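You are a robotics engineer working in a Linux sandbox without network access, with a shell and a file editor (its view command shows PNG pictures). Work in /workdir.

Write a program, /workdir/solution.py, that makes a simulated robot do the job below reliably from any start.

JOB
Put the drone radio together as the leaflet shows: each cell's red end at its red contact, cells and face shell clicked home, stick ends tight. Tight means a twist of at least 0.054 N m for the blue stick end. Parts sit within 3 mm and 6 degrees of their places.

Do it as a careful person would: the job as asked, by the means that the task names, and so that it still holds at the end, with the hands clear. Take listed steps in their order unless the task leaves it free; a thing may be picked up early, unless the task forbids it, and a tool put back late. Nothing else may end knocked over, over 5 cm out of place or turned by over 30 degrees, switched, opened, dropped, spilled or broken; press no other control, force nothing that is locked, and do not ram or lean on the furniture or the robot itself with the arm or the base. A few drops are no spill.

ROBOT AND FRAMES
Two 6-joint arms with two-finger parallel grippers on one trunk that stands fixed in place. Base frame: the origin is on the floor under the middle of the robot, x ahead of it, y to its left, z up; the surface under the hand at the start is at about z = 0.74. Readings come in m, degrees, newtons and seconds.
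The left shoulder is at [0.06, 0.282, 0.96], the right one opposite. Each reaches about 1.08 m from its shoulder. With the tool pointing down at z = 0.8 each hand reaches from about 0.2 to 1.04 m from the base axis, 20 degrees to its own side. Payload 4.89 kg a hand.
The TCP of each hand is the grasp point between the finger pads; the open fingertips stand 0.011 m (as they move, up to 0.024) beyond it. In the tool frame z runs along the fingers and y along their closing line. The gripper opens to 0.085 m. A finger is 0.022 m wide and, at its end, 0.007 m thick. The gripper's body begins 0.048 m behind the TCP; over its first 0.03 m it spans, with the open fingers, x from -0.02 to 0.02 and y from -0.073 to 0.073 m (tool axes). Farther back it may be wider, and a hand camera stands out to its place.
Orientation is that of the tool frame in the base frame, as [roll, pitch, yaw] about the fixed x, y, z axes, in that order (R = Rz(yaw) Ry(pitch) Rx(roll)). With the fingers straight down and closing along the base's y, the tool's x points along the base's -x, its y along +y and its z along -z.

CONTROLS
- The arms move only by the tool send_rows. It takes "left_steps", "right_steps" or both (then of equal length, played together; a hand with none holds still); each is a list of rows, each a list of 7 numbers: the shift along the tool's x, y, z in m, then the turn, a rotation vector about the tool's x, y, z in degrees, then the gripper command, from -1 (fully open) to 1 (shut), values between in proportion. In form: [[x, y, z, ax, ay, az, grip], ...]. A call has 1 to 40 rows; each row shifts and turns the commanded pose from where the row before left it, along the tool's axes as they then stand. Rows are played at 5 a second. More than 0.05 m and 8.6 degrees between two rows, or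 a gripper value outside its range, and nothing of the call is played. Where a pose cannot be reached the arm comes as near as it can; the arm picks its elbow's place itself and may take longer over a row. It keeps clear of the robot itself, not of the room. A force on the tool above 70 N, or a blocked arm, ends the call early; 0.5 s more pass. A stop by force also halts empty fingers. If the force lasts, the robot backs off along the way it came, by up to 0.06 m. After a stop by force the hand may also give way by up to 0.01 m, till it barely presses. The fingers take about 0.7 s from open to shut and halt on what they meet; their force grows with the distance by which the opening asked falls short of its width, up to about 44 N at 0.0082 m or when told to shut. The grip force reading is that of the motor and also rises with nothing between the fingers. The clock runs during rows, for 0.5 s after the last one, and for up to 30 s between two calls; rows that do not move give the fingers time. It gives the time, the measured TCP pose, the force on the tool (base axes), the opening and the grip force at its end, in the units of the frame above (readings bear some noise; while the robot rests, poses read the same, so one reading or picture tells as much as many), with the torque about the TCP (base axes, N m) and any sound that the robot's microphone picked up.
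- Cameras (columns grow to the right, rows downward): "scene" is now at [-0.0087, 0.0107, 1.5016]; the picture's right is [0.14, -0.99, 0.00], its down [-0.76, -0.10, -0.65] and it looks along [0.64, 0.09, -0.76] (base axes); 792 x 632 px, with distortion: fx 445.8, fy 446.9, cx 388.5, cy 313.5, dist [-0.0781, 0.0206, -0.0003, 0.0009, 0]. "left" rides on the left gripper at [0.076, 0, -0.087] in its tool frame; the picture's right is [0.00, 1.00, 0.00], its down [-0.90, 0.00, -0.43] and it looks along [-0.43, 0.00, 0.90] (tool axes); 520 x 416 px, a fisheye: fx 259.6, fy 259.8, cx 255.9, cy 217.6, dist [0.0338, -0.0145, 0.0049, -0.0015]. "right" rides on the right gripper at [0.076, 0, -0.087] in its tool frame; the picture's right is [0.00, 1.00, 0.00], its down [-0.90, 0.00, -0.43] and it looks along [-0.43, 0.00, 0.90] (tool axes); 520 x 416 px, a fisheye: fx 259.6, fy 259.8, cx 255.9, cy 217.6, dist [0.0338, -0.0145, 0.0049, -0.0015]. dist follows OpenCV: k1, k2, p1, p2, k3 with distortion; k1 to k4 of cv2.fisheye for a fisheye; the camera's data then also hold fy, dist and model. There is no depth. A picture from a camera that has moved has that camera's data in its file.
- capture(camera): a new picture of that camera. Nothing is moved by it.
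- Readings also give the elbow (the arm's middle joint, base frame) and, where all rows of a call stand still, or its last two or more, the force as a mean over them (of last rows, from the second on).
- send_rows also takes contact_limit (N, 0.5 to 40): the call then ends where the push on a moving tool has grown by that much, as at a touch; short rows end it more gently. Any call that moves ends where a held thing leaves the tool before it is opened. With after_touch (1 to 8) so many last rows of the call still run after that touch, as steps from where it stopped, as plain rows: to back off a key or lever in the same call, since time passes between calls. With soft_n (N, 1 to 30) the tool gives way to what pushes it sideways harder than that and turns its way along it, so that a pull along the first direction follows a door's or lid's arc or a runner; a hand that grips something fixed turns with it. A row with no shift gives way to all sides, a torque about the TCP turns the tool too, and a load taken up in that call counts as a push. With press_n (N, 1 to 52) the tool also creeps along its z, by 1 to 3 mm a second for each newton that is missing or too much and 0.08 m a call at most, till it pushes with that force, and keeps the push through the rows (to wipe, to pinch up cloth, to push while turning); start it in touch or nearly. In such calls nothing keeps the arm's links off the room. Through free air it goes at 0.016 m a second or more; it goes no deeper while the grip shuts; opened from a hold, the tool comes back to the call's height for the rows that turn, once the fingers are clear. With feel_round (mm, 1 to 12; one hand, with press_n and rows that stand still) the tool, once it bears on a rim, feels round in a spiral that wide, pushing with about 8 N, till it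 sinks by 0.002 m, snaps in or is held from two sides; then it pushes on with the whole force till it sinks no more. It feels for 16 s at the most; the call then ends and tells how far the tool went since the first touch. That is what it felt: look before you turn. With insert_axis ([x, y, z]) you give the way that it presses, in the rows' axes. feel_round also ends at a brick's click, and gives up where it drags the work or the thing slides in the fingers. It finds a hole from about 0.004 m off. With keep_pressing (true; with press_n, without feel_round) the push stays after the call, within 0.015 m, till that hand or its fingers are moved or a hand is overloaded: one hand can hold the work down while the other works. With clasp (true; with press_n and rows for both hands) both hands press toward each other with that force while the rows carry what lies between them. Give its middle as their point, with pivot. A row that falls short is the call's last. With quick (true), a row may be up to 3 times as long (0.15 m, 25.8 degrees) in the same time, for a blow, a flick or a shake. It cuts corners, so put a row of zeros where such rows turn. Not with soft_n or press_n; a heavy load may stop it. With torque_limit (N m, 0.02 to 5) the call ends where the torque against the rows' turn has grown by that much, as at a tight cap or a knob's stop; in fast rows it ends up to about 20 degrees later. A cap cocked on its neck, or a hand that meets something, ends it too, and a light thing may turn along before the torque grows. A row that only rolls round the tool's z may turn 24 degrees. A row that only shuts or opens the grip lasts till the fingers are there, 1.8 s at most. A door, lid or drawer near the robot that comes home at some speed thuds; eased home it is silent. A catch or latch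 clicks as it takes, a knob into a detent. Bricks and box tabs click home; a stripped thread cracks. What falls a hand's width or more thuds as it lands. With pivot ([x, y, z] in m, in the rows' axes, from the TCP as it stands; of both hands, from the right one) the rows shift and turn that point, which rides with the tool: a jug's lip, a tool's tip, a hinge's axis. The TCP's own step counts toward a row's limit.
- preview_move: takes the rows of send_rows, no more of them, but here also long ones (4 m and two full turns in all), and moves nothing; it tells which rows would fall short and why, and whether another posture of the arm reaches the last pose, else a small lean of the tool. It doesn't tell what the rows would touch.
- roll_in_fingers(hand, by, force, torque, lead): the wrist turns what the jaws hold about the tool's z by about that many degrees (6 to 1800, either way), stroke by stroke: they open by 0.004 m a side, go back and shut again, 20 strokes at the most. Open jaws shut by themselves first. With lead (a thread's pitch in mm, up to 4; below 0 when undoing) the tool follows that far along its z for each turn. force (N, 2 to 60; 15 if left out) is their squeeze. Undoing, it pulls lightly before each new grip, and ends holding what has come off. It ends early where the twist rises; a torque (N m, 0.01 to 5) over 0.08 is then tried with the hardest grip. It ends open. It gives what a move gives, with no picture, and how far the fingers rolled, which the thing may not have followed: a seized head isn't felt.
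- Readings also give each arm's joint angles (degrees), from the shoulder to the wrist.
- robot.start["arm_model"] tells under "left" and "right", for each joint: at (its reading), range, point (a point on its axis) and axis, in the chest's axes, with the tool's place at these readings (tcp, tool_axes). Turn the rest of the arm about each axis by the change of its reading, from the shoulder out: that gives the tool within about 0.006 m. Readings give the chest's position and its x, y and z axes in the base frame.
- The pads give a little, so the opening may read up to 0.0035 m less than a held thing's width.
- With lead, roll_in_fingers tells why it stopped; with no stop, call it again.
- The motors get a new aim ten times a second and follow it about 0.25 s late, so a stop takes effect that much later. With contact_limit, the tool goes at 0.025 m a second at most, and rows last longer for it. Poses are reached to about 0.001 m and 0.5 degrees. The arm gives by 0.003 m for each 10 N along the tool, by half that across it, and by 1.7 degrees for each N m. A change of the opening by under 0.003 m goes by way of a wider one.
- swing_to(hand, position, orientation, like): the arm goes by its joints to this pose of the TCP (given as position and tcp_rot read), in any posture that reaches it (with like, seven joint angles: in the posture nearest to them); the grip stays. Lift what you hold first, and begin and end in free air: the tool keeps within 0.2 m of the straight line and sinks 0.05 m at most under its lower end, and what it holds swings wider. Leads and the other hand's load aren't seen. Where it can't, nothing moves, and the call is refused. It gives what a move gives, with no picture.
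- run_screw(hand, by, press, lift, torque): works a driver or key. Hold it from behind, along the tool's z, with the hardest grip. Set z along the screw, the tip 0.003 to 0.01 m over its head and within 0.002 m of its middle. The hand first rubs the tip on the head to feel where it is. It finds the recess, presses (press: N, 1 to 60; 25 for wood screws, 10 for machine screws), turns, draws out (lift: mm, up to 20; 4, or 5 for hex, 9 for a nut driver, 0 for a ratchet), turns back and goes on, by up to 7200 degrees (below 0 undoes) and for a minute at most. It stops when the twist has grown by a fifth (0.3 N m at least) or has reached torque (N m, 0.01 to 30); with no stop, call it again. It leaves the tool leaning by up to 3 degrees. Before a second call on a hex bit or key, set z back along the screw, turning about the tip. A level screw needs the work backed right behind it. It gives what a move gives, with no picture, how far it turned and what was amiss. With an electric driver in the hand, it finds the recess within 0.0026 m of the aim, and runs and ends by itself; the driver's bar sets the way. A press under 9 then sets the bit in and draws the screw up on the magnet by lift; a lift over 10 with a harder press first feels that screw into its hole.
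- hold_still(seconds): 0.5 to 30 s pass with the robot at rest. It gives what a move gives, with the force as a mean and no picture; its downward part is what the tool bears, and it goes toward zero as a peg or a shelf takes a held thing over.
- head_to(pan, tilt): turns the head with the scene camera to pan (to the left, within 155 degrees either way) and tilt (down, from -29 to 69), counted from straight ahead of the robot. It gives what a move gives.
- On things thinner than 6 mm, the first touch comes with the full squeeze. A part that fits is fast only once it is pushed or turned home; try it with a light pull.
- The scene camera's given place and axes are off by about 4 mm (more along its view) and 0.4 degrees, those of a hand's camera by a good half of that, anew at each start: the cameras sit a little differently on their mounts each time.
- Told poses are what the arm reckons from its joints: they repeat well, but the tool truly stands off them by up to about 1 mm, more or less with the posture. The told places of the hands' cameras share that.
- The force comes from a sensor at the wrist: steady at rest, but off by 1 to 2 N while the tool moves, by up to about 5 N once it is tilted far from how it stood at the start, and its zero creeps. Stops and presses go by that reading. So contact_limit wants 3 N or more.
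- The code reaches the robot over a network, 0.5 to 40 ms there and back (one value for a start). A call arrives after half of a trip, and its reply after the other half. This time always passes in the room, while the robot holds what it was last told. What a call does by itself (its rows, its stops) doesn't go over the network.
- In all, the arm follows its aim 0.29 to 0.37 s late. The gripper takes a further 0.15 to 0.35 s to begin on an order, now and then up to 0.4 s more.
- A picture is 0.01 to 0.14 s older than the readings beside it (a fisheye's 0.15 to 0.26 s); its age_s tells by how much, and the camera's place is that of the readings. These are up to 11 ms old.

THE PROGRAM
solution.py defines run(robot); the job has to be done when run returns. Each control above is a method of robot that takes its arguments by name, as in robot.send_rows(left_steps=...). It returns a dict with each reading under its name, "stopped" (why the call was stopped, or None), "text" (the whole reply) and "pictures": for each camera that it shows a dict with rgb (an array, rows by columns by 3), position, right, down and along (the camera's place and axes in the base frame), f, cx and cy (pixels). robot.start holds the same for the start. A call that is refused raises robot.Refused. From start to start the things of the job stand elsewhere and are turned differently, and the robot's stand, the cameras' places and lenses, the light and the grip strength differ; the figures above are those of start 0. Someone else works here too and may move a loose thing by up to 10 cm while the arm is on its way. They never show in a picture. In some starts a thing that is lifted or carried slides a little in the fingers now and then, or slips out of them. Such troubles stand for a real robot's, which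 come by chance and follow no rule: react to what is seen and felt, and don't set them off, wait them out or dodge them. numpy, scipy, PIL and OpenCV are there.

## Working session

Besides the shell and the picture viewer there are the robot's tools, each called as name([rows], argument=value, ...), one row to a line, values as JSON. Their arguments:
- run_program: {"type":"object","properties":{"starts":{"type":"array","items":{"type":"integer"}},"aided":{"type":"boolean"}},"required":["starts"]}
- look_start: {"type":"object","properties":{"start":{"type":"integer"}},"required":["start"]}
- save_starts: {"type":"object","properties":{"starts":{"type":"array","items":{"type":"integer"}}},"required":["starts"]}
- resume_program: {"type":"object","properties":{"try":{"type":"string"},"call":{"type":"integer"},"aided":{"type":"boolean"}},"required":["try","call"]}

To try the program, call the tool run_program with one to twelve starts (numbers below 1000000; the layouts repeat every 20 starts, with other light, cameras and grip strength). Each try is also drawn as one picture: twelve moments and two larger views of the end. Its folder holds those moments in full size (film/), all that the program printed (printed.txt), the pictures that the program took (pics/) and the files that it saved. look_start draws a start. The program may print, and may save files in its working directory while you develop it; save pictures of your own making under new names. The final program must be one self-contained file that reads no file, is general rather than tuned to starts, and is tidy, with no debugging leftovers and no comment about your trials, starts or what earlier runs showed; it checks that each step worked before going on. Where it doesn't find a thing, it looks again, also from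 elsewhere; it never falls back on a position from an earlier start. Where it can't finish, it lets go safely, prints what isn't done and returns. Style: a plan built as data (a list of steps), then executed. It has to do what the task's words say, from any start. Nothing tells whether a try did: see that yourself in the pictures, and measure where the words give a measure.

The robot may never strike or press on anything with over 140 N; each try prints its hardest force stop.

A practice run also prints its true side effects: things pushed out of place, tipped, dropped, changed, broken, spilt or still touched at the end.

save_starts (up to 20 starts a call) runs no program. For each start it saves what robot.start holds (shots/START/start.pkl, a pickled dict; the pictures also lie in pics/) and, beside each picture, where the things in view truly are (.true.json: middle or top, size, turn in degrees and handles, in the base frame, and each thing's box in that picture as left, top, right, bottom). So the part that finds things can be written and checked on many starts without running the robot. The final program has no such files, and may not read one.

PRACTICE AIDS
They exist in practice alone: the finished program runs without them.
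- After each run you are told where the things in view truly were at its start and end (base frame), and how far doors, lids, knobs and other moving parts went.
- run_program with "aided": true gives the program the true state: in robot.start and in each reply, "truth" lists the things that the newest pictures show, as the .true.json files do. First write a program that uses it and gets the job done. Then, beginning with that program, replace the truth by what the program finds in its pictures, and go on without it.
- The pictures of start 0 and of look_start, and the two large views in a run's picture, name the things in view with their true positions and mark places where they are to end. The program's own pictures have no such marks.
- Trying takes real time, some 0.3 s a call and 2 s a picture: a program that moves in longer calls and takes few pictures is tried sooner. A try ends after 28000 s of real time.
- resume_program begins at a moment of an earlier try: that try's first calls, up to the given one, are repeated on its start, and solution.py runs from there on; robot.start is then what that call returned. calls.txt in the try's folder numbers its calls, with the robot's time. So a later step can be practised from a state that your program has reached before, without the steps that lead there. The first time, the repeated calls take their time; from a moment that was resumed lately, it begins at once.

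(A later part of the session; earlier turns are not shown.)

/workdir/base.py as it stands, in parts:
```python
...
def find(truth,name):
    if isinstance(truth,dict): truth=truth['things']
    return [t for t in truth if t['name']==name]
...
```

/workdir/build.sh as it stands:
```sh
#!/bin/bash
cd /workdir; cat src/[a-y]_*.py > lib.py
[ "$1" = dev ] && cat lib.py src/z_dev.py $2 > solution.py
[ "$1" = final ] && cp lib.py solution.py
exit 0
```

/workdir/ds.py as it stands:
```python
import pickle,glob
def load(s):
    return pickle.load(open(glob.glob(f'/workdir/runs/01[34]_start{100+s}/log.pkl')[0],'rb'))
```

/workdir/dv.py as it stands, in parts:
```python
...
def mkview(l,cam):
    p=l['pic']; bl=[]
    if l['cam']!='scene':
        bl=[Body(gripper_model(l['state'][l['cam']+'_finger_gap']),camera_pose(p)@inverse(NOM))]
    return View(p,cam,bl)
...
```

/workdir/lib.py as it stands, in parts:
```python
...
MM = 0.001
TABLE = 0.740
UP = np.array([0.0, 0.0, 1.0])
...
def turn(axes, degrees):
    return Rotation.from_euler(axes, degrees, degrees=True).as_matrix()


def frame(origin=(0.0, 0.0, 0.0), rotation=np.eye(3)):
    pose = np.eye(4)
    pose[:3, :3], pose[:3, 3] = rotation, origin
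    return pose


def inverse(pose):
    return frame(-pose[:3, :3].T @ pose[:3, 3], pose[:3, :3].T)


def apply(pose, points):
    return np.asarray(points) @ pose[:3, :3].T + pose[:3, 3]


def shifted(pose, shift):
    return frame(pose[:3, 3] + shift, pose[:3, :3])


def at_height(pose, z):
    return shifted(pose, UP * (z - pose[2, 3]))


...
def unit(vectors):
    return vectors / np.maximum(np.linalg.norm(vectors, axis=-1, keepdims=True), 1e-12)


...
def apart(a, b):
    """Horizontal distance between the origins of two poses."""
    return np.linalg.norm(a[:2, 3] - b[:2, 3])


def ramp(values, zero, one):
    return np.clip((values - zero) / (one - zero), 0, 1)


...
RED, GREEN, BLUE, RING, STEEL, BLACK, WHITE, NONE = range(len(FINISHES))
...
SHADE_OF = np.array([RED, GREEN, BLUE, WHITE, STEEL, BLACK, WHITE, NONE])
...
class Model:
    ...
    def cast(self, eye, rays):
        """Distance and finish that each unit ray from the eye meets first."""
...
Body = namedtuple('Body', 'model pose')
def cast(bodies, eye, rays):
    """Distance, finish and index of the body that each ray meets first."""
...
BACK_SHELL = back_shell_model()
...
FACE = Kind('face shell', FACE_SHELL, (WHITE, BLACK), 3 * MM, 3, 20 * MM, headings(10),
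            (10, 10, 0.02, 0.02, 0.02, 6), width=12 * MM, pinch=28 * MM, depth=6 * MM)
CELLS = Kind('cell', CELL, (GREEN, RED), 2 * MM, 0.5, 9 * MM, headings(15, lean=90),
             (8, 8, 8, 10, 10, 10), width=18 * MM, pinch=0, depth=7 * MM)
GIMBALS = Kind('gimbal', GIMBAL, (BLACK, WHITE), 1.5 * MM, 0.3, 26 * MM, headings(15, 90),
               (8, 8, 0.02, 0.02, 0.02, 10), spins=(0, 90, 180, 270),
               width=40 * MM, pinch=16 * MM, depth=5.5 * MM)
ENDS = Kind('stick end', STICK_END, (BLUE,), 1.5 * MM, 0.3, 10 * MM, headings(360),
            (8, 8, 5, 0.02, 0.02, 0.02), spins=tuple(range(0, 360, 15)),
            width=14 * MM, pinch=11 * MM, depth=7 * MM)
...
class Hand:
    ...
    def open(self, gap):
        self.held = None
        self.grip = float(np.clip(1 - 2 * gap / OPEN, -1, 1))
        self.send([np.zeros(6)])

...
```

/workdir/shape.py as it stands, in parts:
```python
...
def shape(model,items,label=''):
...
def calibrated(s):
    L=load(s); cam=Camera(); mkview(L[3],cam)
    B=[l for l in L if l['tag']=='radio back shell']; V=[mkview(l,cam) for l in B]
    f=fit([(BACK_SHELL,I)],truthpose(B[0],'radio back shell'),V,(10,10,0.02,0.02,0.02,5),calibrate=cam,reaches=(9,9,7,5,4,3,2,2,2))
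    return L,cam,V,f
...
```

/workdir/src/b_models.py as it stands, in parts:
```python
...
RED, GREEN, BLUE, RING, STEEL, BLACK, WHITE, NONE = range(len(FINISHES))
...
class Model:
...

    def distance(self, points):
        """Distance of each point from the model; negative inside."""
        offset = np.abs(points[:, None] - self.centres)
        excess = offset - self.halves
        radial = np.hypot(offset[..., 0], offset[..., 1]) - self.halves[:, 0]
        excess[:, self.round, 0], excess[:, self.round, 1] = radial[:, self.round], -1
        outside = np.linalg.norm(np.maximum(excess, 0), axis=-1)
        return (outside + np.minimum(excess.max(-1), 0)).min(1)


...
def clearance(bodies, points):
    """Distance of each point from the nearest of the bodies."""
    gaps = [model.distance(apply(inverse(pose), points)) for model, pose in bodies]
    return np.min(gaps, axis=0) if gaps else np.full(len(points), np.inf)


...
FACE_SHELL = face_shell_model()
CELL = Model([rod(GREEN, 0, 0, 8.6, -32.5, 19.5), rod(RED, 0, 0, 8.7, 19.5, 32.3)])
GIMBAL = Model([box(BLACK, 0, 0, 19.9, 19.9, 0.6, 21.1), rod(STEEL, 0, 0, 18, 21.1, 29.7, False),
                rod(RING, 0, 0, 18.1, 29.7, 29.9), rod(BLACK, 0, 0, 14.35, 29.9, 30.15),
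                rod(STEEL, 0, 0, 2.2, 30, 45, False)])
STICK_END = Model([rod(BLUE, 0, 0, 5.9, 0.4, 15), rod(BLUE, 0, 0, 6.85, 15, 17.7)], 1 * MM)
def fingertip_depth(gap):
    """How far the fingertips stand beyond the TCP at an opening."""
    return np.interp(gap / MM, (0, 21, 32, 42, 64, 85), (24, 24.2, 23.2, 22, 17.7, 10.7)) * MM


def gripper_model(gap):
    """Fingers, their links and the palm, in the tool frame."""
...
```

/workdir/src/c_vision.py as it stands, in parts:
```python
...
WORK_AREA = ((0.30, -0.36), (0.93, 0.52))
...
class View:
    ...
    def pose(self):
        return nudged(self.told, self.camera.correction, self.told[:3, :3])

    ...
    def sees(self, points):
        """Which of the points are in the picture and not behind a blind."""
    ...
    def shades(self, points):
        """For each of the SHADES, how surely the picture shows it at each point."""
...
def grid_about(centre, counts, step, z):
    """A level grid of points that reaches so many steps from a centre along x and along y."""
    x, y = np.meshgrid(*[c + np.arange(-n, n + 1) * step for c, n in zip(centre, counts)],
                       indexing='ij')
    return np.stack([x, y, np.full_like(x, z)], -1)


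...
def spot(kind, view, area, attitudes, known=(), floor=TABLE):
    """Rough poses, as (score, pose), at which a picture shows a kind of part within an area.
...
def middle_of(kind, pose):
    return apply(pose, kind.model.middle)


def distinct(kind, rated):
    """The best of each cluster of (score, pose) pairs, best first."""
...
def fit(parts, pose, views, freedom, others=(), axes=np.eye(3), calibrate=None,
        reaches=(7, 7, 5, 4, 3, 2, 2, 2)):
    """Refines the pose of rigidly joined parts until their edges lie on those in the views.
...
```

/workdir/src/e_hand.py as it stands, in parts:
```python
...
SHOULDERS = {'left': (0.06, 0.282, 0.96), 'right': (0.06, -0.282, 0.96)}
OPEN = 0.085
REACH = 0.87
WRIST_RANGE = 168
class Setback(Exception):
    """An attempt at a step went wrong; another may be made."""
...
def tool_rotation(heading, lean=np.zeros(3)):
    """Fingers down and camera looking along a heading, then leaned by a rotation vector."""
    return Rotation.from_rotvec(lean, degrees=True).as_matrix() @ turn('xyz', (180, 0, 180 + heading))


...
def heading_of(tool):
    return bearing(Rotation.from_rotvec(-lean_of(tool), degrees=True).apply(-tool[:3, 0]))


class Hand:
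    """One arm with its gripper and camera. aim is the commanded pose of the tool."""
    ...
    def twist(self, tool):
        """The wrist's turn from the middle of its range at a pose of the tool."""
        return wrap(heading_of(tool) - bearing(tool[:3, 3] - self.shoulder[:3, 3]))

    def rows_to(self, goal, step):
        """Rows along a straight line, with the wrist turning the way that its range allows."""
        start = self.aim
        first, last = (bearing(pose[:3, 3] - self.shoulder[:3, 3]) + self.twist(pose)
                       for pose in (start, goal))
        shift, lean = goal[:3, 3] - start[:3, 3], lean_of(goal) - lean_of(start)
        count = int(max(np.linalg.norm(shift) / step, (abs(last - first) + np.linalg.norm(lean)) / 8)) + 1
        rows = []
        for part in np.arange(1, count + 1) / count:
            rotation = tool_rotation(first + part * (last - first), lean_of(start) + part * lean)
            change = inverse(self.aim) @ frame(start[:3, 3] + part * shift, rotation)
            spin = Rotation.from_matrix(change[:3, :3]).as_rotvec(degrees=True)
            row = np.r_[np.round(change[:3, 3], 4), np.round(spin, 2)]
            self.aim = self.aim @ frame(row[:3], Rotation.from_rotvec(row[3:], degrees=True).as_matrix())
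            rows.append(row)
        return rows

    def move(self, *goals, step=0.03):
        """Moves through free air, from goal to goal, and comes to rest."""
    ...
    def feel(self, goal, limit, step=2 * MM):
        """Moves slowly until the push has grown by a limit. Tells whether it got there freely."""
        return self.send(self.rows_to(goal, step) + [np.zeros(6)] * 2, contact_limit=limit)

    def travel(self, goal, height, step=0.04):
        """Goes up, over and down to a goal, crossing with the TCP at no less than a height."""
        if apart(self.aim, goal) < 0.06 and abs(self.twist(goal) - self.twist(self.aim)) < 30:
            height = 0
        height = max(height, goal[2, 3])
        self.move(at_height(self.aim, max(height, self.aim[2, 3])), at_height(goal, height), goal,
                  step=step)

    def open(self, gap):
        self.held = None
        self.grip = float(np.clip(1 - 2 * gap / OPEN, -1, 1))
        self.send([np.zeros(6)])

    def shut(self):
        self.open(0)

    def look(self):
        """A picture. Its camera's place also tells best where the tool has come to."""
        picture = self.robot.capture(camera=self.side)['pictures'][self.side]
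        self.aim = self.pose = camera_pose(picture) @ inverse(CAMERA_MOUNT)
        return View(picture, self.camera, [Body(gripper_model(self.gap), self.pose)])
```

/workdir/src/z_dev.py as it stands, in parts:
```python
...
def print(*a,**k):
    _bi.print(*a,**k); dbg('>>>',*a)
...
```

View /workdir/v/m1.png

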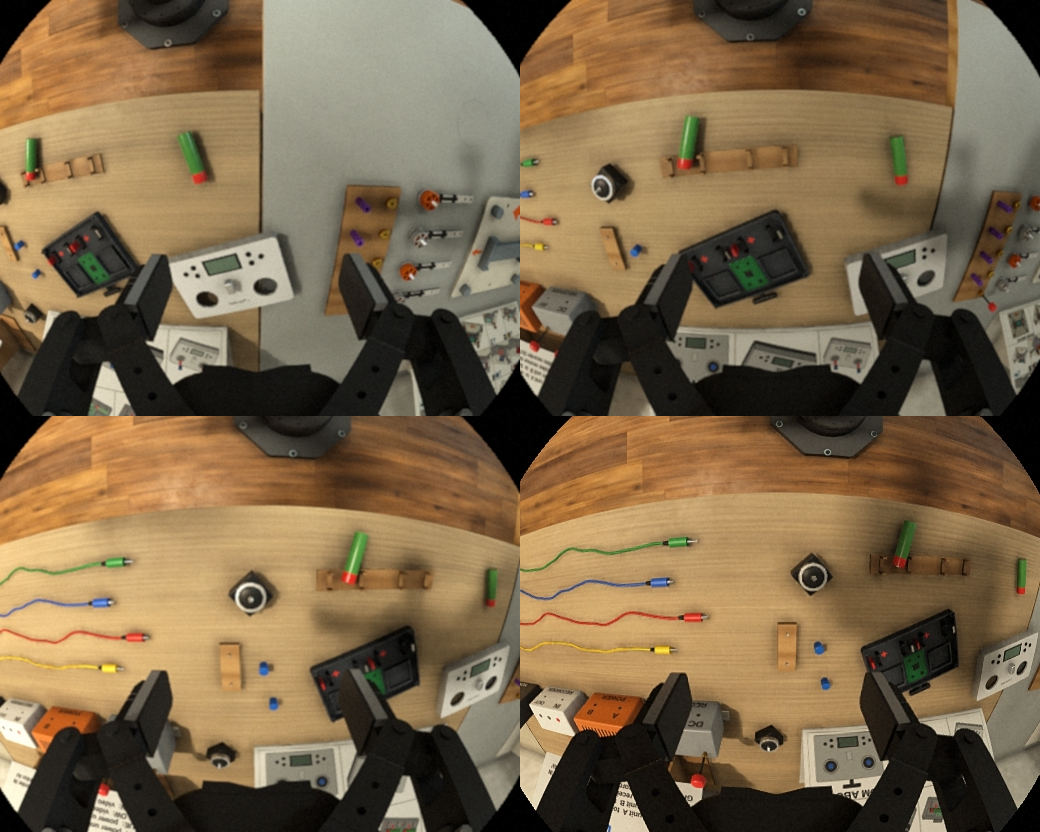

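```bash
cd /workdir && python3 - <<'E'
import re
s=open('src/c_vision.py').read()
s+='''def resemblance(kind, pose, view, others):
    """The overlap, from 0 to 1, of a part's shades in a picture with where a pose puts them."""
    eye, middle, step = view.pose[:3, 3], middle_of(kind, pose), kind.grain / 2
    grid = grid_about(middle[:2], [int((kind.model.radius + 12 * MM) / step)] * 2, step, middle[2])
    points = grid.reshape(-1, 3)
    _, finish, owner = cast([Body(kind.model, pose), *others], eye, unit(points - eye))
    own = (owner == 0).reshape(grid.shape[:2]).astype(np.uint8)
    near = cv2.distanceTransform(1 - own, cv2.DIST_L2, 3).ravel() * step < 10 * MM
    usable = near & view.sees(points) & (finish != STEEL)
    if np.sum(usable & (owner == 0)) < 0.3 * max(1, np.sum((owner == 0) & (finish != STEEL))):
        return np.nan
    maps, scores = view.shades(points), []
    for shade in kind.shades:
        due = SHADE_OF[finish] == shade
        inside, outside = usable & due & (owner == 0), usable & ~due & (owner <= 0)
        if inside.sum() > 8:
            scores.append(maps[shade][inside].sum() / (inside.sum() + maps[shade][outside].sum()))
    return np.mean(scores) if scores else np.nan


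'''
open('src/c_vision.py','w').write(s)
E
./build.sh; cat > t_find.py <<'E'
from dv import *
from ds import load
from shape import calibrated
import sys,time
from multiprocessing import Pool
NAMES={'radio face shell':FACE,'lithium cell':CELLS,'stick gimbal':GIMBALS,'blue stick end':ENDS}
I=np.eye(4)
def one(s):
    cv2.setNumThreads(1)
    L,cam,_,f=calibrated(s); known=[Body(BACK_SHELL,f.pose)]
    T={}
    for l in L:
        for t in l['truth']: T[(t['name'],round(t['centre'][0],2),round(t['centre'][1],2))]=t
    out=[]; V=[mkview(l,cam) for l in L[2:5]]
    for nm,k in NAMES.items():
        tr=np.array([t['centre'] for kk,t in T.items() if kk[0]==nm])
        S=distinct(k,[x for v in V for x in spot(k,v,WORK_AREA,k.attitudes,known)])
        for sc,p in S[:8]:
            W=[v for v in V if v.sees(middle_of(k,p)[None])[0]]
            W=sorted(W,key=lambda v:apart(v.pose,p))[:2]
            if not W: continue
            g=fit([(k.model,I)],p,W,k.freedom,known,reaches=(5,4,3,2,2))
            d=np.hypot(*(tr[:,:2]-middle_of(k,g.pose)[:2]).T).min()
            r=[resemblance(k,g.pose,v,known) for v in W]
            out.append((s,k.name,'far',d,sc,g.quality,np.nanmin(r+[1]),len(W),*middle_of(k,g.pose)))
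        B=[l for l in L if l['tag']==nm]
        for a,b in zip(B[::2],B[1::2]):
            W=[mkview(a,cam),mkview(b,cam)]; c=np.array(a['state']['left_position'][:2])
            S=spot(k,W[1],(c-0.13,c+0.13),k.attitudes,known)
            for sc,p in S[:4]:
                g=fit([(k.model,I)],p,W,k.freedom,known)
                d=np.hypot(*(tr[:,:2]-middle_of(k,g.pose)[:2]).T).min()
                r=[resemblance(k,g.pose,v,known) for v in W]
                out.append((s,k.name,'near',d,sc,g.quality,np.nanmin(r+[1]),len(W),*middle_of(k,g.pose)))
    return out
if __name__=='__main__':
    with Pool(2) as P: R=sum(P.map(one,range(20)),[])
    pickle.dump(R,open('/tmp/find.pkl','wb'))
    for w in ('far','near'):
        for k in NAMES.values():
            r=[x for x in R if x[2]==w and x[1]==k.name]; tp=[x for x in r if x[3]<0.008]; fp=[x for x in r if x[3]>=0.008]
            print(w,k.name,len(tp),'q',np.percentile([x[5] for x in tp],[0,10,50]),'res',np.percentile([x[6] for x in tp],[0,10,50]),'err',np.percentile([x[3]*1000 for x in tp],[50,100]))
            print('   fp',len(fp),[(x[0],round(x[3]*1000),round(float(x[5]),2),round(float(x[6]),2),x[7],round(x[8],2),round(x[9],2)) for x in sorted(fp,key=lambda x:-x[5]*x[6])[:4]])
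E
export OMP_NUM_THREADS=1 OPENBLAS_NUM_THREADS=1; time python3 t_find.py 2>&1 | sed 's/np.float64//g'
```

```text
far face shell 20 q [0.72 0.82 0.9 ] res [0.5  0.57 0.63] err [1.34 3.04]
   fp 140 [(11, 490, 0.61, 0.4, 2, (0.94), (-0.07)), (2, 308, 0.48, 0.45, 1, (0.85), (0.09)), (14, 363, 0.41, 0.45, 2, (0.75), (0.03)), (5, 411, 0.39, 0.41, 1, (0.89), (0.1))]
far cell 43 q [0.07 0.79 0.87] res [0.53 0.68 0.8 ] err [1.09 6.28]
   fp 117 [(5, 13, 0.81, 0.44, 2, (0.43), (0.26)), (3, 12, 0.8, 0.44, 2, (0.52), (0.24)), (14, 14, 0.67, 0.44, 2, (0.36), (0.09)), (14, 14, 0.68, 0.43, 2, (0.48), (0.24))]
far gimbal 40 q [0.84 0.86 0.98] res [0.4  0.5  0.63] err [1.45 4.53]
   fp 120 [(16, 214, 0.58, 0.34, 1, (0.86), (0.05)), (2, 300, 0.55, 0.33, 1, (0.84), (0.03)), (11, 275, 0.8, 0.21, 2, (0.93), (-0.01)), (18, 219, 0.64, 0.23, 1, (0.85), (-0.32))]
far stick end 44 q [0.54 0.93 1.  ] res [0.18 0.66 0.78] err [1.3  6.03]
   fp 82 [(2, 237, 1.0, 1.0, 1, (0.91), (0.07)), (2, 240, 1.0, 1.0, 1, (0.91), (0.07)), (8, 260, 0.74, 0.64, 2, (0.47), (-0.32)), (10, 170, 0.79, 0.59, 2, (0.52), (-0.32))]
near face shell 20 q [0.83 0.97 1.  ] res [0.69 0.71 0.75] err [0.47 1.48]
   fp 60 [(2, 37, 0.32, 0.44, 2, (0.63), (0.34)), (5, 37, 0.3, 0.46, 2, (0.54), (0.35)), (12, 38, 0.28, 0.49, 2, (0.68), (0.46)), (6, 37, 0.29, 0.48, 2, (0.71), (0.38))]
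near cell 57 q [0.62 0.73 0.91] res [0.74 0.81 0.87] err [0.86 5.15]
   fp 101 [(4, 14, 0.82, 0.46, 2, (0.5), (0.13)), (13, 13, 0.81, 0.46, 2, (0.49), (0.21)), (3, 14, 0.83, 0.45, 2, (0.5), (-0.02)), (10, 13, 0.8, 0.46, 2, (0.44), (0.01))]
near gimbal 49 q [0.87 0.9  0.97] res [0.59 0.71 0.76] err [0.69 2.24]
   fp 39 [(0, 135, 0.22, 0.25, 2, (0.82), (-0.09)), (5, 184, 0.21, 0.24, 2, (0.82), (-0.05)), (9, 132, 0.2, 0.18, 2, (0.75), (-0.17)), (14, 78, 0.21, 0.12, 2, (0.55), (0.35))]
near stick end 65 q [0.29 0.98 1.  ] res [0.54 0.88 0.91] err [0.69 3.82]
   fp 13 [(18, 178, 0.61, 0.61, 2, (0.62), (-0.32)), (13, 117, 0.55, 0.61, 2, (0.56), (-0.22)), (2, 110, 0.6, 0.54, 2, (0.52), (-0.27)), (13, 106, 0.39, 0.53, 2, (0.56), (-0.21))]
real	2m4.380s
user	3m42.372s
sys	0m3.714s
```

```bash
cd /workdir && cat > src/d_kinds.py <<'E'
# ---------------------------------------------------------------------------------------------
# The kinds of part
# ---------------------------------------------------------------------------------------------

@dataclass(eq=False)
class Kind:
    """A kind of part: how it looks, how it lies and how it is taken."""
    name: str
    model: Model
    shades: tuple           # the shades that tell it from other things
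    grain: float            # resolution of the search for it
    tile: float             # width of that search's tiles, over the camera's height
    level: float            # height of its telling features when it rests
    attitudes: list         # the ways in which it normally rests
    freedom: tuple          # doubt in a pose found by that search, see fit()
    rating: float           # the least rating of a true sighting from close by
    spins: tuple = (0,)     # turns about the vertical that leave it the same
    grips: tuple = ()       # headings of the tool at which it can be pinched
    width: float = 0.0      # between the fingers
    play: float = 0.0       # by how much more they open to take it
    pinch: float = 0.0      # the place on its z that is pinched ...
    depth: float = 0.0      # ... and how far the fingertips reach beyond that


def headings(step, span=360, lean=0):
    return [turn('yz', (lean, heading)) for heading in np.arange(0, span, step)]


QUARTERS, ALL_ROUND = (0, 90, 180, 270), tuple(range(0, 360, 15))
BACK = Kind('back shell', BACK_SHELL, (BLACK, GREEN), 4 * MM, 3, 7 * MM, headings(10),
            (10, 10, 0.02, 0.02, 0.02, 6), 0.4)
FACE = Kind('face shell', FACE_SHELL, (WHITE, BLACK), 3 * MM, 3, 20 * MM, headings(10),
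            (10, 10, 0.02, 0.02, 0.02, 6), 0.4, grips=(90, 270),
            width=10 * MM, play=20 * MM, pinch=28 * MM, depth=6 * MM)
CELLS = Kind('cell', CELL, (GREEN, RED), 2 * MM, 0.5, 9 * MM, headings(15, lean=90),
             (8, 8, 8, 10, 10, 10), 0.42, grips=(0, 180),
             width=18 * MM, play=14 * MM, pinch=0, depth=7 * MM)
GIMBALS = Kind('gimbal', GIMBAL, (BLACK, WHITE), 1.5 * MM, 0.3, 26 * MM, headings(15, 90),
               (8, 8, 0.02, 0.02, 0.02, 10), 0.4, spins=QUARTERS, grips=QUARTERS,
               width=40 * MM, play=14 * MM, pinch=16 * MM, depth=5.5 * MM)
ENDS = Kind('stick end', STICK_END, (BLUE,), 1.5 * MM, 0.3, 10 * MM, headings(360),
            (8, 8, 5, 0.02, 0.02, 0.02), 0.55, spins=ALL_ROUND, grips=ALL_ROUND,
            width=14 * MM, play=12 * MM, pinch=11 * MM, depth=7 * MM)

Part = namedtuple('Part', 'kind pose')


def body_of(part):
    return Body(part.kind.model, part.pose)


def upright_axes(kind, pose):
    """The axes of a part, renamed so that z points up when it rests in its normal way."""
    if kind is CELLS:
        along = pose[:3, 2]
        across = unit(np.cross(UP, along))
        return np.column_stack([along, across, np.cross(along, across)])
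    return pose[:3, :3]


def sightings(kind, views, area, known, most=6):
    """Where the views agree on a kind of part within an area, as (rating, pose), best first."""
    rated = []
    spots = [found for view in views for found in spot(kind, view, area, kind.attitudes, known)]
    for _, pose in distinct(kind, spots)[:most]:
        seeing = [view for view in views if view.sees(middle_of(kind, pose)[None])[0]]
        seeing = sorted(seeing, key=lambda view: apart(view.pose, pose))[:3]
        if len(seeing) >= min(2, len(views)):
            rated.append(rate(kind, pose, seeing, known))
    kept = []
    for rating, pose in sorted(rated, key=lambda pair: -pair[0]):
        bodies = [Body(kind.model, other) for _, other in kept]
        if clearance(bodies, middle_of(kind, pose)[None])[0] > 4 * MM:
            kept.append((rating, pose))
    return kept


def rate(kind, pose, views, known, freedom=None):
    """Refines the pose of a part and rates, from 0 to 1, how well the views bear it out."""
    result = fit([(kind.model, np.eye(4))], pose, views, freedom or kind.freedom, known)
    overlaps = np.array([resemblance(kind, result.pose, view, known) for view in views])
    overlaps = overlaps[np.isfinite(overlaps)]
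    return result.quality * (overlaps.min() if len(overlaps) else 0), result.pose


E
cat > src/f_bench.py <<'E'
# ---------------------------------------------------------------------------------------------
# The bench
# ---------------------------------------------------------------------------------------------

PARKING = {'left': (0.35, 0.52, 1.08), 'right': (0.35, -0.52, 1.08)}
SURVEY = [(0.50, 0.38), (0.64, 0.38), (0.64, 0.18), (0.50, 0.18),
          (0.50, -0.02), (0.64, -0.02), (0.64, -0.20), (0.50, -0.20)]
SURVEY_HEIGHT = TABLE + 0.26
LOOK_HEIGHT = TABLE + 0.105
CARRY_HEIGHT = TABLE + 0.066
BACK_OFF = np.array([-0.04, 0.0, 0.0])
ON_TABLE = (10, 10, 0.02, 0.02, 0.02, 6)
NEARBY = 0.13


def tool_at(xy, z, heading=0):
    return frame([xy[0], xy[1], z], tool_rotation(heading))


def around(xy, reach):
    return np.subtract(xy[:2], reach), np.add(xy[:2], reach)


class Bench:
    """The hands, and what they have seen: the radio, the parts in it and the loose ones."""

    def __init__(self, robot):
        self.hands = [Hand(robot, side) for side in SHOULDERS]
        self.radio = None
        self.mounted = [(BACK_SHELL, np.eye(4))]
        self.loose = []

    def radio_bodies(self):
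        return [Body(model, self.radio @ place) for model, place in self.mounted]

    def bodies(self, besides=None):
        """All known bodies, save those of one kind."""
        return self.radio_bodies() + [body_of(p) for p in self.loose if p.kind is not besides]

    def park(self, hand):
        goal = tool_at(PARKING[hand.side], PARKING[hand.side][2])
        if apart(hand.aim, goal) > 0.02:
            hand.move(at_height(hand.aim, max(hand.aim[2, 3], SURVEY_HEIGHT)), goal, step=0.04)

    def go(self, hand, goal):
        """Takes a hand to a pose, over all that lies on the table and in front of the leaflet."""
        for other in self.hands:
            if other is not hand:
                self.park(other)
        frontier = 1.0 if self.radio is None else self.radio[0, 3] + 0.05
        hand.travel(goal, CARRY_HEIGHT + hand.overhang(), frontier)

    def look_from(self, hand, goal):
        self.go(hand, goal)
        return hand.look()

    def look_twice(self, hand, xy):
        """Two close views of a place."""
        above = tool_at(xy, LOOK_HEIGHT)
        return [self.look_from(hand, pose) for pose in (shifted(above, BACK_OFF), above)]

    def survey(self, hand, offset=(0.0, 0.0)):
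        """Looks the whole table over and notes the radio and the loose parts."""
        stations = [tool_at(np.add(xy, offset), SURVEY_HEIGHT) for xy in SURVEY]
        views = [self.look_from(hand, pose) for pose in stations if hand.reaches(pose)]
        self.spot_radio(views, WORK_AREA)
        self.calibrate(hand)
        self.loose = []
        for kind, count in ((FACE, 1), (GIMBALS, 2), (CELLS, 2), (ENDS, 2)):
            count -= sum(model is kind.model for model, _ in self.mounted)
            found = sightings(kind, views, WORK_AREA, self.bodies(), most=12) if count else []
            self.loose += [Part(kind, pose) for rating, pose in found[:count]
                           if rating > 0.6 * kind.rating]

    def spot_radio(self, views, area):
        closed = any(model is FACE_SHELL for model, _ in self.mounted)
        kind, floor = (FACE, TABLE + 13 * MM) if closed else (BACK, TABLE)
        spots = [(score, pose, view) for view in views
                 for score, pose in spot(kind, view, area, kind.attitudes, floor=floor)[:2]]
        spots = sorted(spots, key=lambda found: -found[0])[:6]
        fits = [fit(self.mounted, at_height(pose, TABLE), [view], ON_TABLE) for _, pose, view in spots]
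        best = max(fits, key=lambda result: result.quality, default=None)
        if best is None or best.quality < 0.45:
            raise Setback('the radio is not in sight')
        self.radio = best.pose

    def calibrate(self, hand):
        """Learns from views of the radio how a hand's camera sits on its mount."""
        if hand.calibrated:
            return
        above = self.radio[:3, 3]
        stations = [tool_at(above + BACK_OFF, LOOK_HEIGHT + 0.03)]
        stations += [tool_at(above, LOOK_HEIGHT + 0.01, heading) for heading in (-80, 80, 0)]
        views = [self.look_from(hand, pose) for pose in stations]
        self.spot_radio(views[-1:], around(above, NEARBY))
        result = fit(self.mounted, self.radio, views, ON_TABLE, calibrate=hand.camera,
                     reaches=(9, 9, 7, 5, 4, 3, 2, 2, 2))
        self.radio = result.pose
        if result.quality < 0.65:
            hand.camera.correction = np.zeros(6)
            raise Setback('the views of the radio do not agree')
        hand.calibrated = True

    def measure_radio(self, views, others=()):
        """Brings the radio's pose up to date. Tells whether it is still about where it was."""
        result = fit(self.mounted, self.radio, views, ON_TABLE, others)
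        if result.quality > 0.55:
            self.radio = result.pose
        return result.quality > 0.55

    def view_radio(self, hand):
        """Finds and measures the radio. Gives two close views of it."""
        for _ in range(3):
            views = self.look_twice(hand, self.radio[:3, 3])
            if self.measure_radio(views):
                return views
            self.spot_radio(views[-1:], around(self.radio[:3, 3], NEARBY))
        raise Setback('the radio cannot be measured')

    def sight(self, hand, part):
        """Finds a loose part from close by, also if it was moved. Gives it and the view."""
        self.loose = [other for other in self.loose if other is not part]
        kind, xy = part.kind, middle_of(*part)
        for height in (LOOK_HEIGHT, LOOK_HEIGHT + 0.08):
            view = self.look_from(hand, shifted(tool_at(xy, height), BACK_OFF))
            found = sightings(kind, [view], around(xy, NEARBY), self.bodies())
            if found and found[0][0] > 0.9 * kind.rating:
                self.loose.append(Part(kind, found[0][1]))
                return self.loose[-1], view
        raise Setback(f'the {kind.name} is not where it was')


E
python3 - <<'E'
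s=open('/workdir/src/e_hand.py').read()
a=s.index("    def travel(self"); b=s.index("    def open(self")
s=s[:a]+'''    def travel(self, goal, height, frontier):
        """Goes up, over and down. Beyond the frontier, an x, it only goes straight in and out."""
        goals = [goal]
        if apart(self.aim, goal) > 0.05 or abs(self.twist(goal) - self.twist(self.aim)) > 30:
            first, last = (at_height(pose, max(height, pose[2, 3])) for pose in (self.aim, goal))
            inside = [shifted(pose, [min(0, frontier - pose[0, 3]), 0, 0]) for pose in (first, last)]
            goals = [first, *inside, last, goal]
        elif goal[2, 3] > self.aim[2, 3]:
            goals = [at_height(self.aim, goal[2, 3]), goal]
        self.move(*goals, step=0.025 if self.held else 0.04)

    def reaches(self, tool):
        return apart(tool, self.shoulder) < REACH and abs(self.twist(tool)) < WRIST_RANGE

    def overhang(self):
        """How far the fingers, or what they hold, reach below the TCP."""
        if not self.held:
            return fingertip_depth(0)
        model, pose = body_of(self.held)
        return apply(pose, model.middle)[2] + np.abs(pose[2, :3]) @ model.half

'''+s[b:]
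s=s.replace('''        rows = []
        for part in''','''        rows = []
        if np.allclose(start, goal, atol=5e-5):
            return rows
        for part in''')
open('/workdir/src/e_hand.py','w').write(s)
E
cat > src/g_job.py <<'E'
# ---------------------------------------------------------------------------------------------
# The job
# ---------------------------------------------------------------------------------------------

class Job(Bench):
    """Carries out the steps of the plan."""

    def perform(self, step):
        hand = self.hands[0]
        if not any(part.kind is step.kind for part in self.loose):
            self.survey(hand)
        parts = [part for part in self.loose if part.kind is step.kind]
        if not parts:
            raise Setback(f'no loose {step.kind.name} is in sight')
        part = min(parts, key=lambda part: apart(part.pose, self.radio @ step.seat))
        hand = self.hand_for(part.pose)
        self.calibrate(hand)
        self.pick(hand, part, step)
        self.bring(hand, step)
        step.fasten(self, hand, step)
        self.check(hand, step)

    def hand_for(self, pose):
        for hand in self.hands:
            if apart(pose, hand.shoulder) < REACH:
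                return hand
        raise Setback('the part is out of reach')

    def grasps(self, hand, part, seat):
        """The poses of the tool at which a part can be taken, best first."""
        kind, pose = part
        axes = upright_axes(kind, pose)
        origin = apply(pose, UP * kind.pinch) + axes[:, 2] * (fingertip_depth(kind.width) - kind.depth)
        probes = gripper_model(kind.width + kind.play).lattice()
        others = self.radio_bodies() + [body_of(other) for other in self.loose if other is not part]
        far_back = ramp(pose[0, 3] - self.radio[0, 3], -0.1, 0.05)
        rated = []
        for grip in kind.grips:
            tool = frame(origin, axes @ tool_rotation(grip))
            setting = self.setting(Part(kind, inverse(tool) @ pose), seat)
            cost = (0.2 + far_back) * (heading_of(tool) / 90) ** 2 + (heading_of(setting) / 90) ** 2
            cost += 20 * ramp(clearance(others, apply(tool, probes)).min(), 5 * MM, -5 * MM)
            if hand.reaches(tool) and hand.reaches(setting):
                rated.append((cost, tool))
        return [tool for _, tool in sorted(rated, key=lambda pair: pair[0])]

    def setting(self, held, seat):
        """The pose of the tool that puts a held part at a seat, with the camera towards the robot."""
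        kind, in_tool = held
        if kind is CELLS:
            along = in_tool[:3, 2]
            down = unit(UP - along * along[2])
            in_tool = frame(in_tool[:3, 3], np.column_stack([down, np.cross(along, down), along]))
        tools = [seat @ frame(rotation=turn('z', spin)) @ inverse(in_tool) for spin in kind.spins]
        return min(tools, key=lambda tool: abs(heading_of(tool)))

    def pick(self, hand, part, step):
        kind, seat = part.kind, self.radio @ step.seat
        hand.open(OPEN)
        part, first = self.sight(hand, part)
        options = self.grasps(hand, part, seat)
        if not options:
            raise Setback(f'the {kind.name} cannot be taken as it lies')
        in_tool = inverse(options[0]) @ part.pose
        second = self.look_from(hand, options[0] @ frame(-UP * 0.065))
        others = self.radio_bodies() + [body_of(other) for other in self.loose if other is not part]
        rating, pose = rate(kind, part.pose, [first, second], others)
        if rating < kind.rating:
            raise Setback(f'the {kind.name} has moved')
        self.loose = [other for other in self.loose if other is not part]
        part = Part(kind, pose)
        self.loose.append(part)
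        tool = min(self.grasps(hand, part, seat), key=lambda tool: np.linalg.norm(tool - hand.aim))
        hand.open(kind.width + kind.play)
        hand.move(tool @ frame(-UP * 0.045))
        if not hand.feel(tool, 4, step=5 * MM):
            raise Setback('the fingers met something')
        hand.shut()
        if not -4.5 * MM < hand.gap - kind.width < 2 * MM:
            raise Setback(f'the fingers missed the {kind.name}')
        in_tool = inverse(hand.pose) @ pose
        hand.held = Part(kind, shifted(in_tool, [0, -apply(in_tool, UP * kind.pinch)[1], 0]))
        self.loose = [other for other in self.loose if other is not part]

    def weigh_up(self, hand, view):
        """Measures how the held part sits in the fingers."""
        kind, in_tool = hand.held
        result = fit([(kind.model, np.eye(4))], hand.pose @ in_tool, [view], (3, 0.5, 3, 1, 5, 1),
                     axes=hand.pose[:3, :3])
        hand.held = Part(kind, inverse(hand.pose) @ result.pose)
        return result

    def bring(self, hand, step):
        tool = self.setting(hand.held, self.radio @ step.seat)
        view = self.look_from(hand, at_height(tool, CARRY_HEIGHT + hand.overhang()))
        held = self.weigh_up(hand, view)
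        if step.kind is not FACE and not self.measure_radio([view], [Body(step.kind.model, held.pose)]):
            raise Setback('the radio has moved')
        tool = self.setting(hand.held, self.radio @ step.seat)
        hand.move(shifted(tool, UP * step.lead_in))
        view = hand.look()
        held = self.weigh_up(hand, view)
        if step.kind is not FACE:
            self.measure_radio([view], [Body(step.kind.model, held.pose)])
        tool = self.setting(hand.held, self.radio @ step.seat)
        hand.move(shifted(tool, UP * (step.lead_in - 2 * MM)))

    def push_in(self, hand, step):
        tool = self.setting(hand.held, self.radio @ step.seat)
        hand.feel(shifted(tool, -UP * 6 * MM), step.push)
        self.release(hand, step.kind)

    def release(self, hand, kind):
        hand.open(kind.width + 8 * MM)
        hand.move(at_height(hand.aim, LOOK_HEIGHT))
        hand.open(OPEN)

    def screw_on(self, hand, step):
        tool = self.setting(hand.held, self.radio @ step.seat)
        hand.feel(shifted(tool, -UP * 2 * MM), step.push)
        self.release(hand, step.kind)

    def check(self, hand, step):
        views = self.view_radio(hand)
        seat = self.radio @ step.seat
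        rating, pose = rate(step.kind, seat, views, self.radio_bodies(), (3, 3, 5, 4, 4, 4))
        print(step.name, round(rating, 2), np.round((inverse(seat) @ pose)[:3, 3] / MM, 1))
        self.mounted.append((step.kind.model, step.seat))
        self.measure_radio(views)


Step = namedtuple('Step', 'name kind seat lead_in push fasten')


def seat(x, y, z, rotation=np.eye(3)):
    """A part's place in the back shell, in millimetres."""
    return frame(np.array([x, y, z]) * MM, rotation)


PLAN = [
    Step('first cell', CELLS, seat(40, -31, 17, turn('y', 90)), 18 * MM, 12, Job.push_in),
    Step('second cell', CELLS, seat(-40, -31, 17, turn('y', 90)), 18 * MM, 12, Job.push_in),
    Step('first gimbal', GIMBALS, seat(48, 22, 3.8), 14 * MM, 8, Job.push_in),
    Step('second gimbal', GIMBALS, seat(-48, 22, 3.8), 14 * MM, 8, Job.push_in),
    Step('face shell', FACE, seat(0, 0, 13), 26 * MM, 15, Job.push_in),
    Step('first stick end', ENDS, seat(48, 22, 41), 13 * MM, 4, Job.screw_on),
    Step('second stick end', ENDS, seat(-48, 22, 41), 13 * MM, 4, Job.screw_on),
]


def run(robot):
    job = Job(robot)
    for step in PLAN:
        for attempt in range(3):
            try:
                job.perform(step)
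                break
            except Setback as setback:
                print(f'{step.name}: {setback}')
                if any(hand.held for hand in job.hands):
                    return
        else:
            return
E
python3 - <<'E'
s=open('/workdir/src/b_models.py').read()
s=s.replace('''    def distance(self, points):''','''    def lattice(self):
        """Points at the corners, edges and faces of the solids' bounds."""
        return (self.centres[:, None] + self.halves[:, None] * (np.indices((3, 3, 3)).reshape(3, -1).T - 1)
                ).reshape(-1, 3)

    def distance(self, points):''')
open('/workdir/src/b_models.py','w').write(s)
E
./build.sh dev && python3 -c "import solution"
```

```text
(no output)
```

run_program(starts=[121], aided=true)

```text
start 121: the program ran to its end; ended at 242 s after 140 calls; force stops 0; side effects: rc face is still touched; picture: runs/015_start121/film.png
truly, at the start (base frame, m): radio back shell middle [0.617, 0.103, 0.751], turned -93.0 degrees; stick gimbal middle [0.452, -0.012, 0.762], turned 36.0 degrees; stick gimbal middle [0.58, -0.025, 0.762], turned 177.0 degrees; lithium cell middle [0.419, 0.191, 0.749], turned 88.0 degrees; lithium cell middle [0.435, 0.073, 0.751], turned -170.0 degrees; radio face shell middle [0.59, 0.363, 0.757], turned 148.0 degrees; blue stick end middle [0.735, 0.158, 0.749], turned -25.0 degrees; blue stick end middle [0.689, -0.105, 0.749], turned 179.0 degrees; purple spacer middle [0.638, 0.561, 0.763], turned -90.0 degrees; purple spacer middle [0.588, 0.561, 0.763], turned -90.0 degrees; purple spacer middle [0.688, 0.561, 0.763], turned -90.0 degrees; purple spacer middle [0.538, 0.561, 0.763], turned -90.0 degrees; peg block middle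 [0.62, -0.085, 0.747], turned -90.0 degrees; peg board middle [0.638, 0.585, 0.747], turned -90.0 degrees; red plug middle [0.57, -0.222, 0.746], turned 180.0 degrees; red antenna middle [0.738, 0.609, 0.777], turned -90.0 degrees
truly, at the end (base frame, m): radio back shell middle [0.617, 0.103, 0.751], turned -93.0 degrees; stick gimbal middle [0.632, 0.15, 0.766], turned -3.0 degrees; stick gimbal middle [0.627, 0.054, 0.766], turned 177.0 degrees; lithium cell middle [0.578, 0.145, 0.757], turned -93.0 degrees; lithium cell middle [0.574, 0.065, 0.757], turned -93.0 degrees; radio face shell middle [0.59, 0.363, 0.757], turned 148.0 degrees; blue stick end middle [0.735, 0.158, 0.749], turned -25.0 degrees; blue stick end middle [0.689, -0.105, 0.749], turned 179.0 degrees; purple spacer middle [0.588, 0.561, 0.763], turned -90.0 degrees; purple spacer middle [0.638, 0.561, 0.763], turned -90.0 degrees; purple spacer middle [0.538, 0.561, 0.763], turned -90.0 degrees; purple spacer middle [0.688, 0.561, 0.763], turned -90.0 degrees; peg board middle [0.638, 0.585, 0.747], turned -90.0 degrees; brass thumb nut middle [0.588, 0.609, 0.753], turned -90.0 degrees; brass thumb nut middle [0.638, 0.609, 0.753], turned -90.0 degrees; brass thumb nut middle [0.538, 0.609, 0.753], turned -90.0 degrees
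first cell 0.95 [ 0.3 -0.2 -0.3]
second cell 0.99 [ 0.6 -0.3 -0.1]
first gimbal 0.89 [ 0.1 -0.7  2.1]
second gimbal 0.89 [ 0.1 -0.6  1.5]
face shell: the fingers missed the face shell
face shell: the fingers missed the face shell
face shell: the fingers missed the face shell
```

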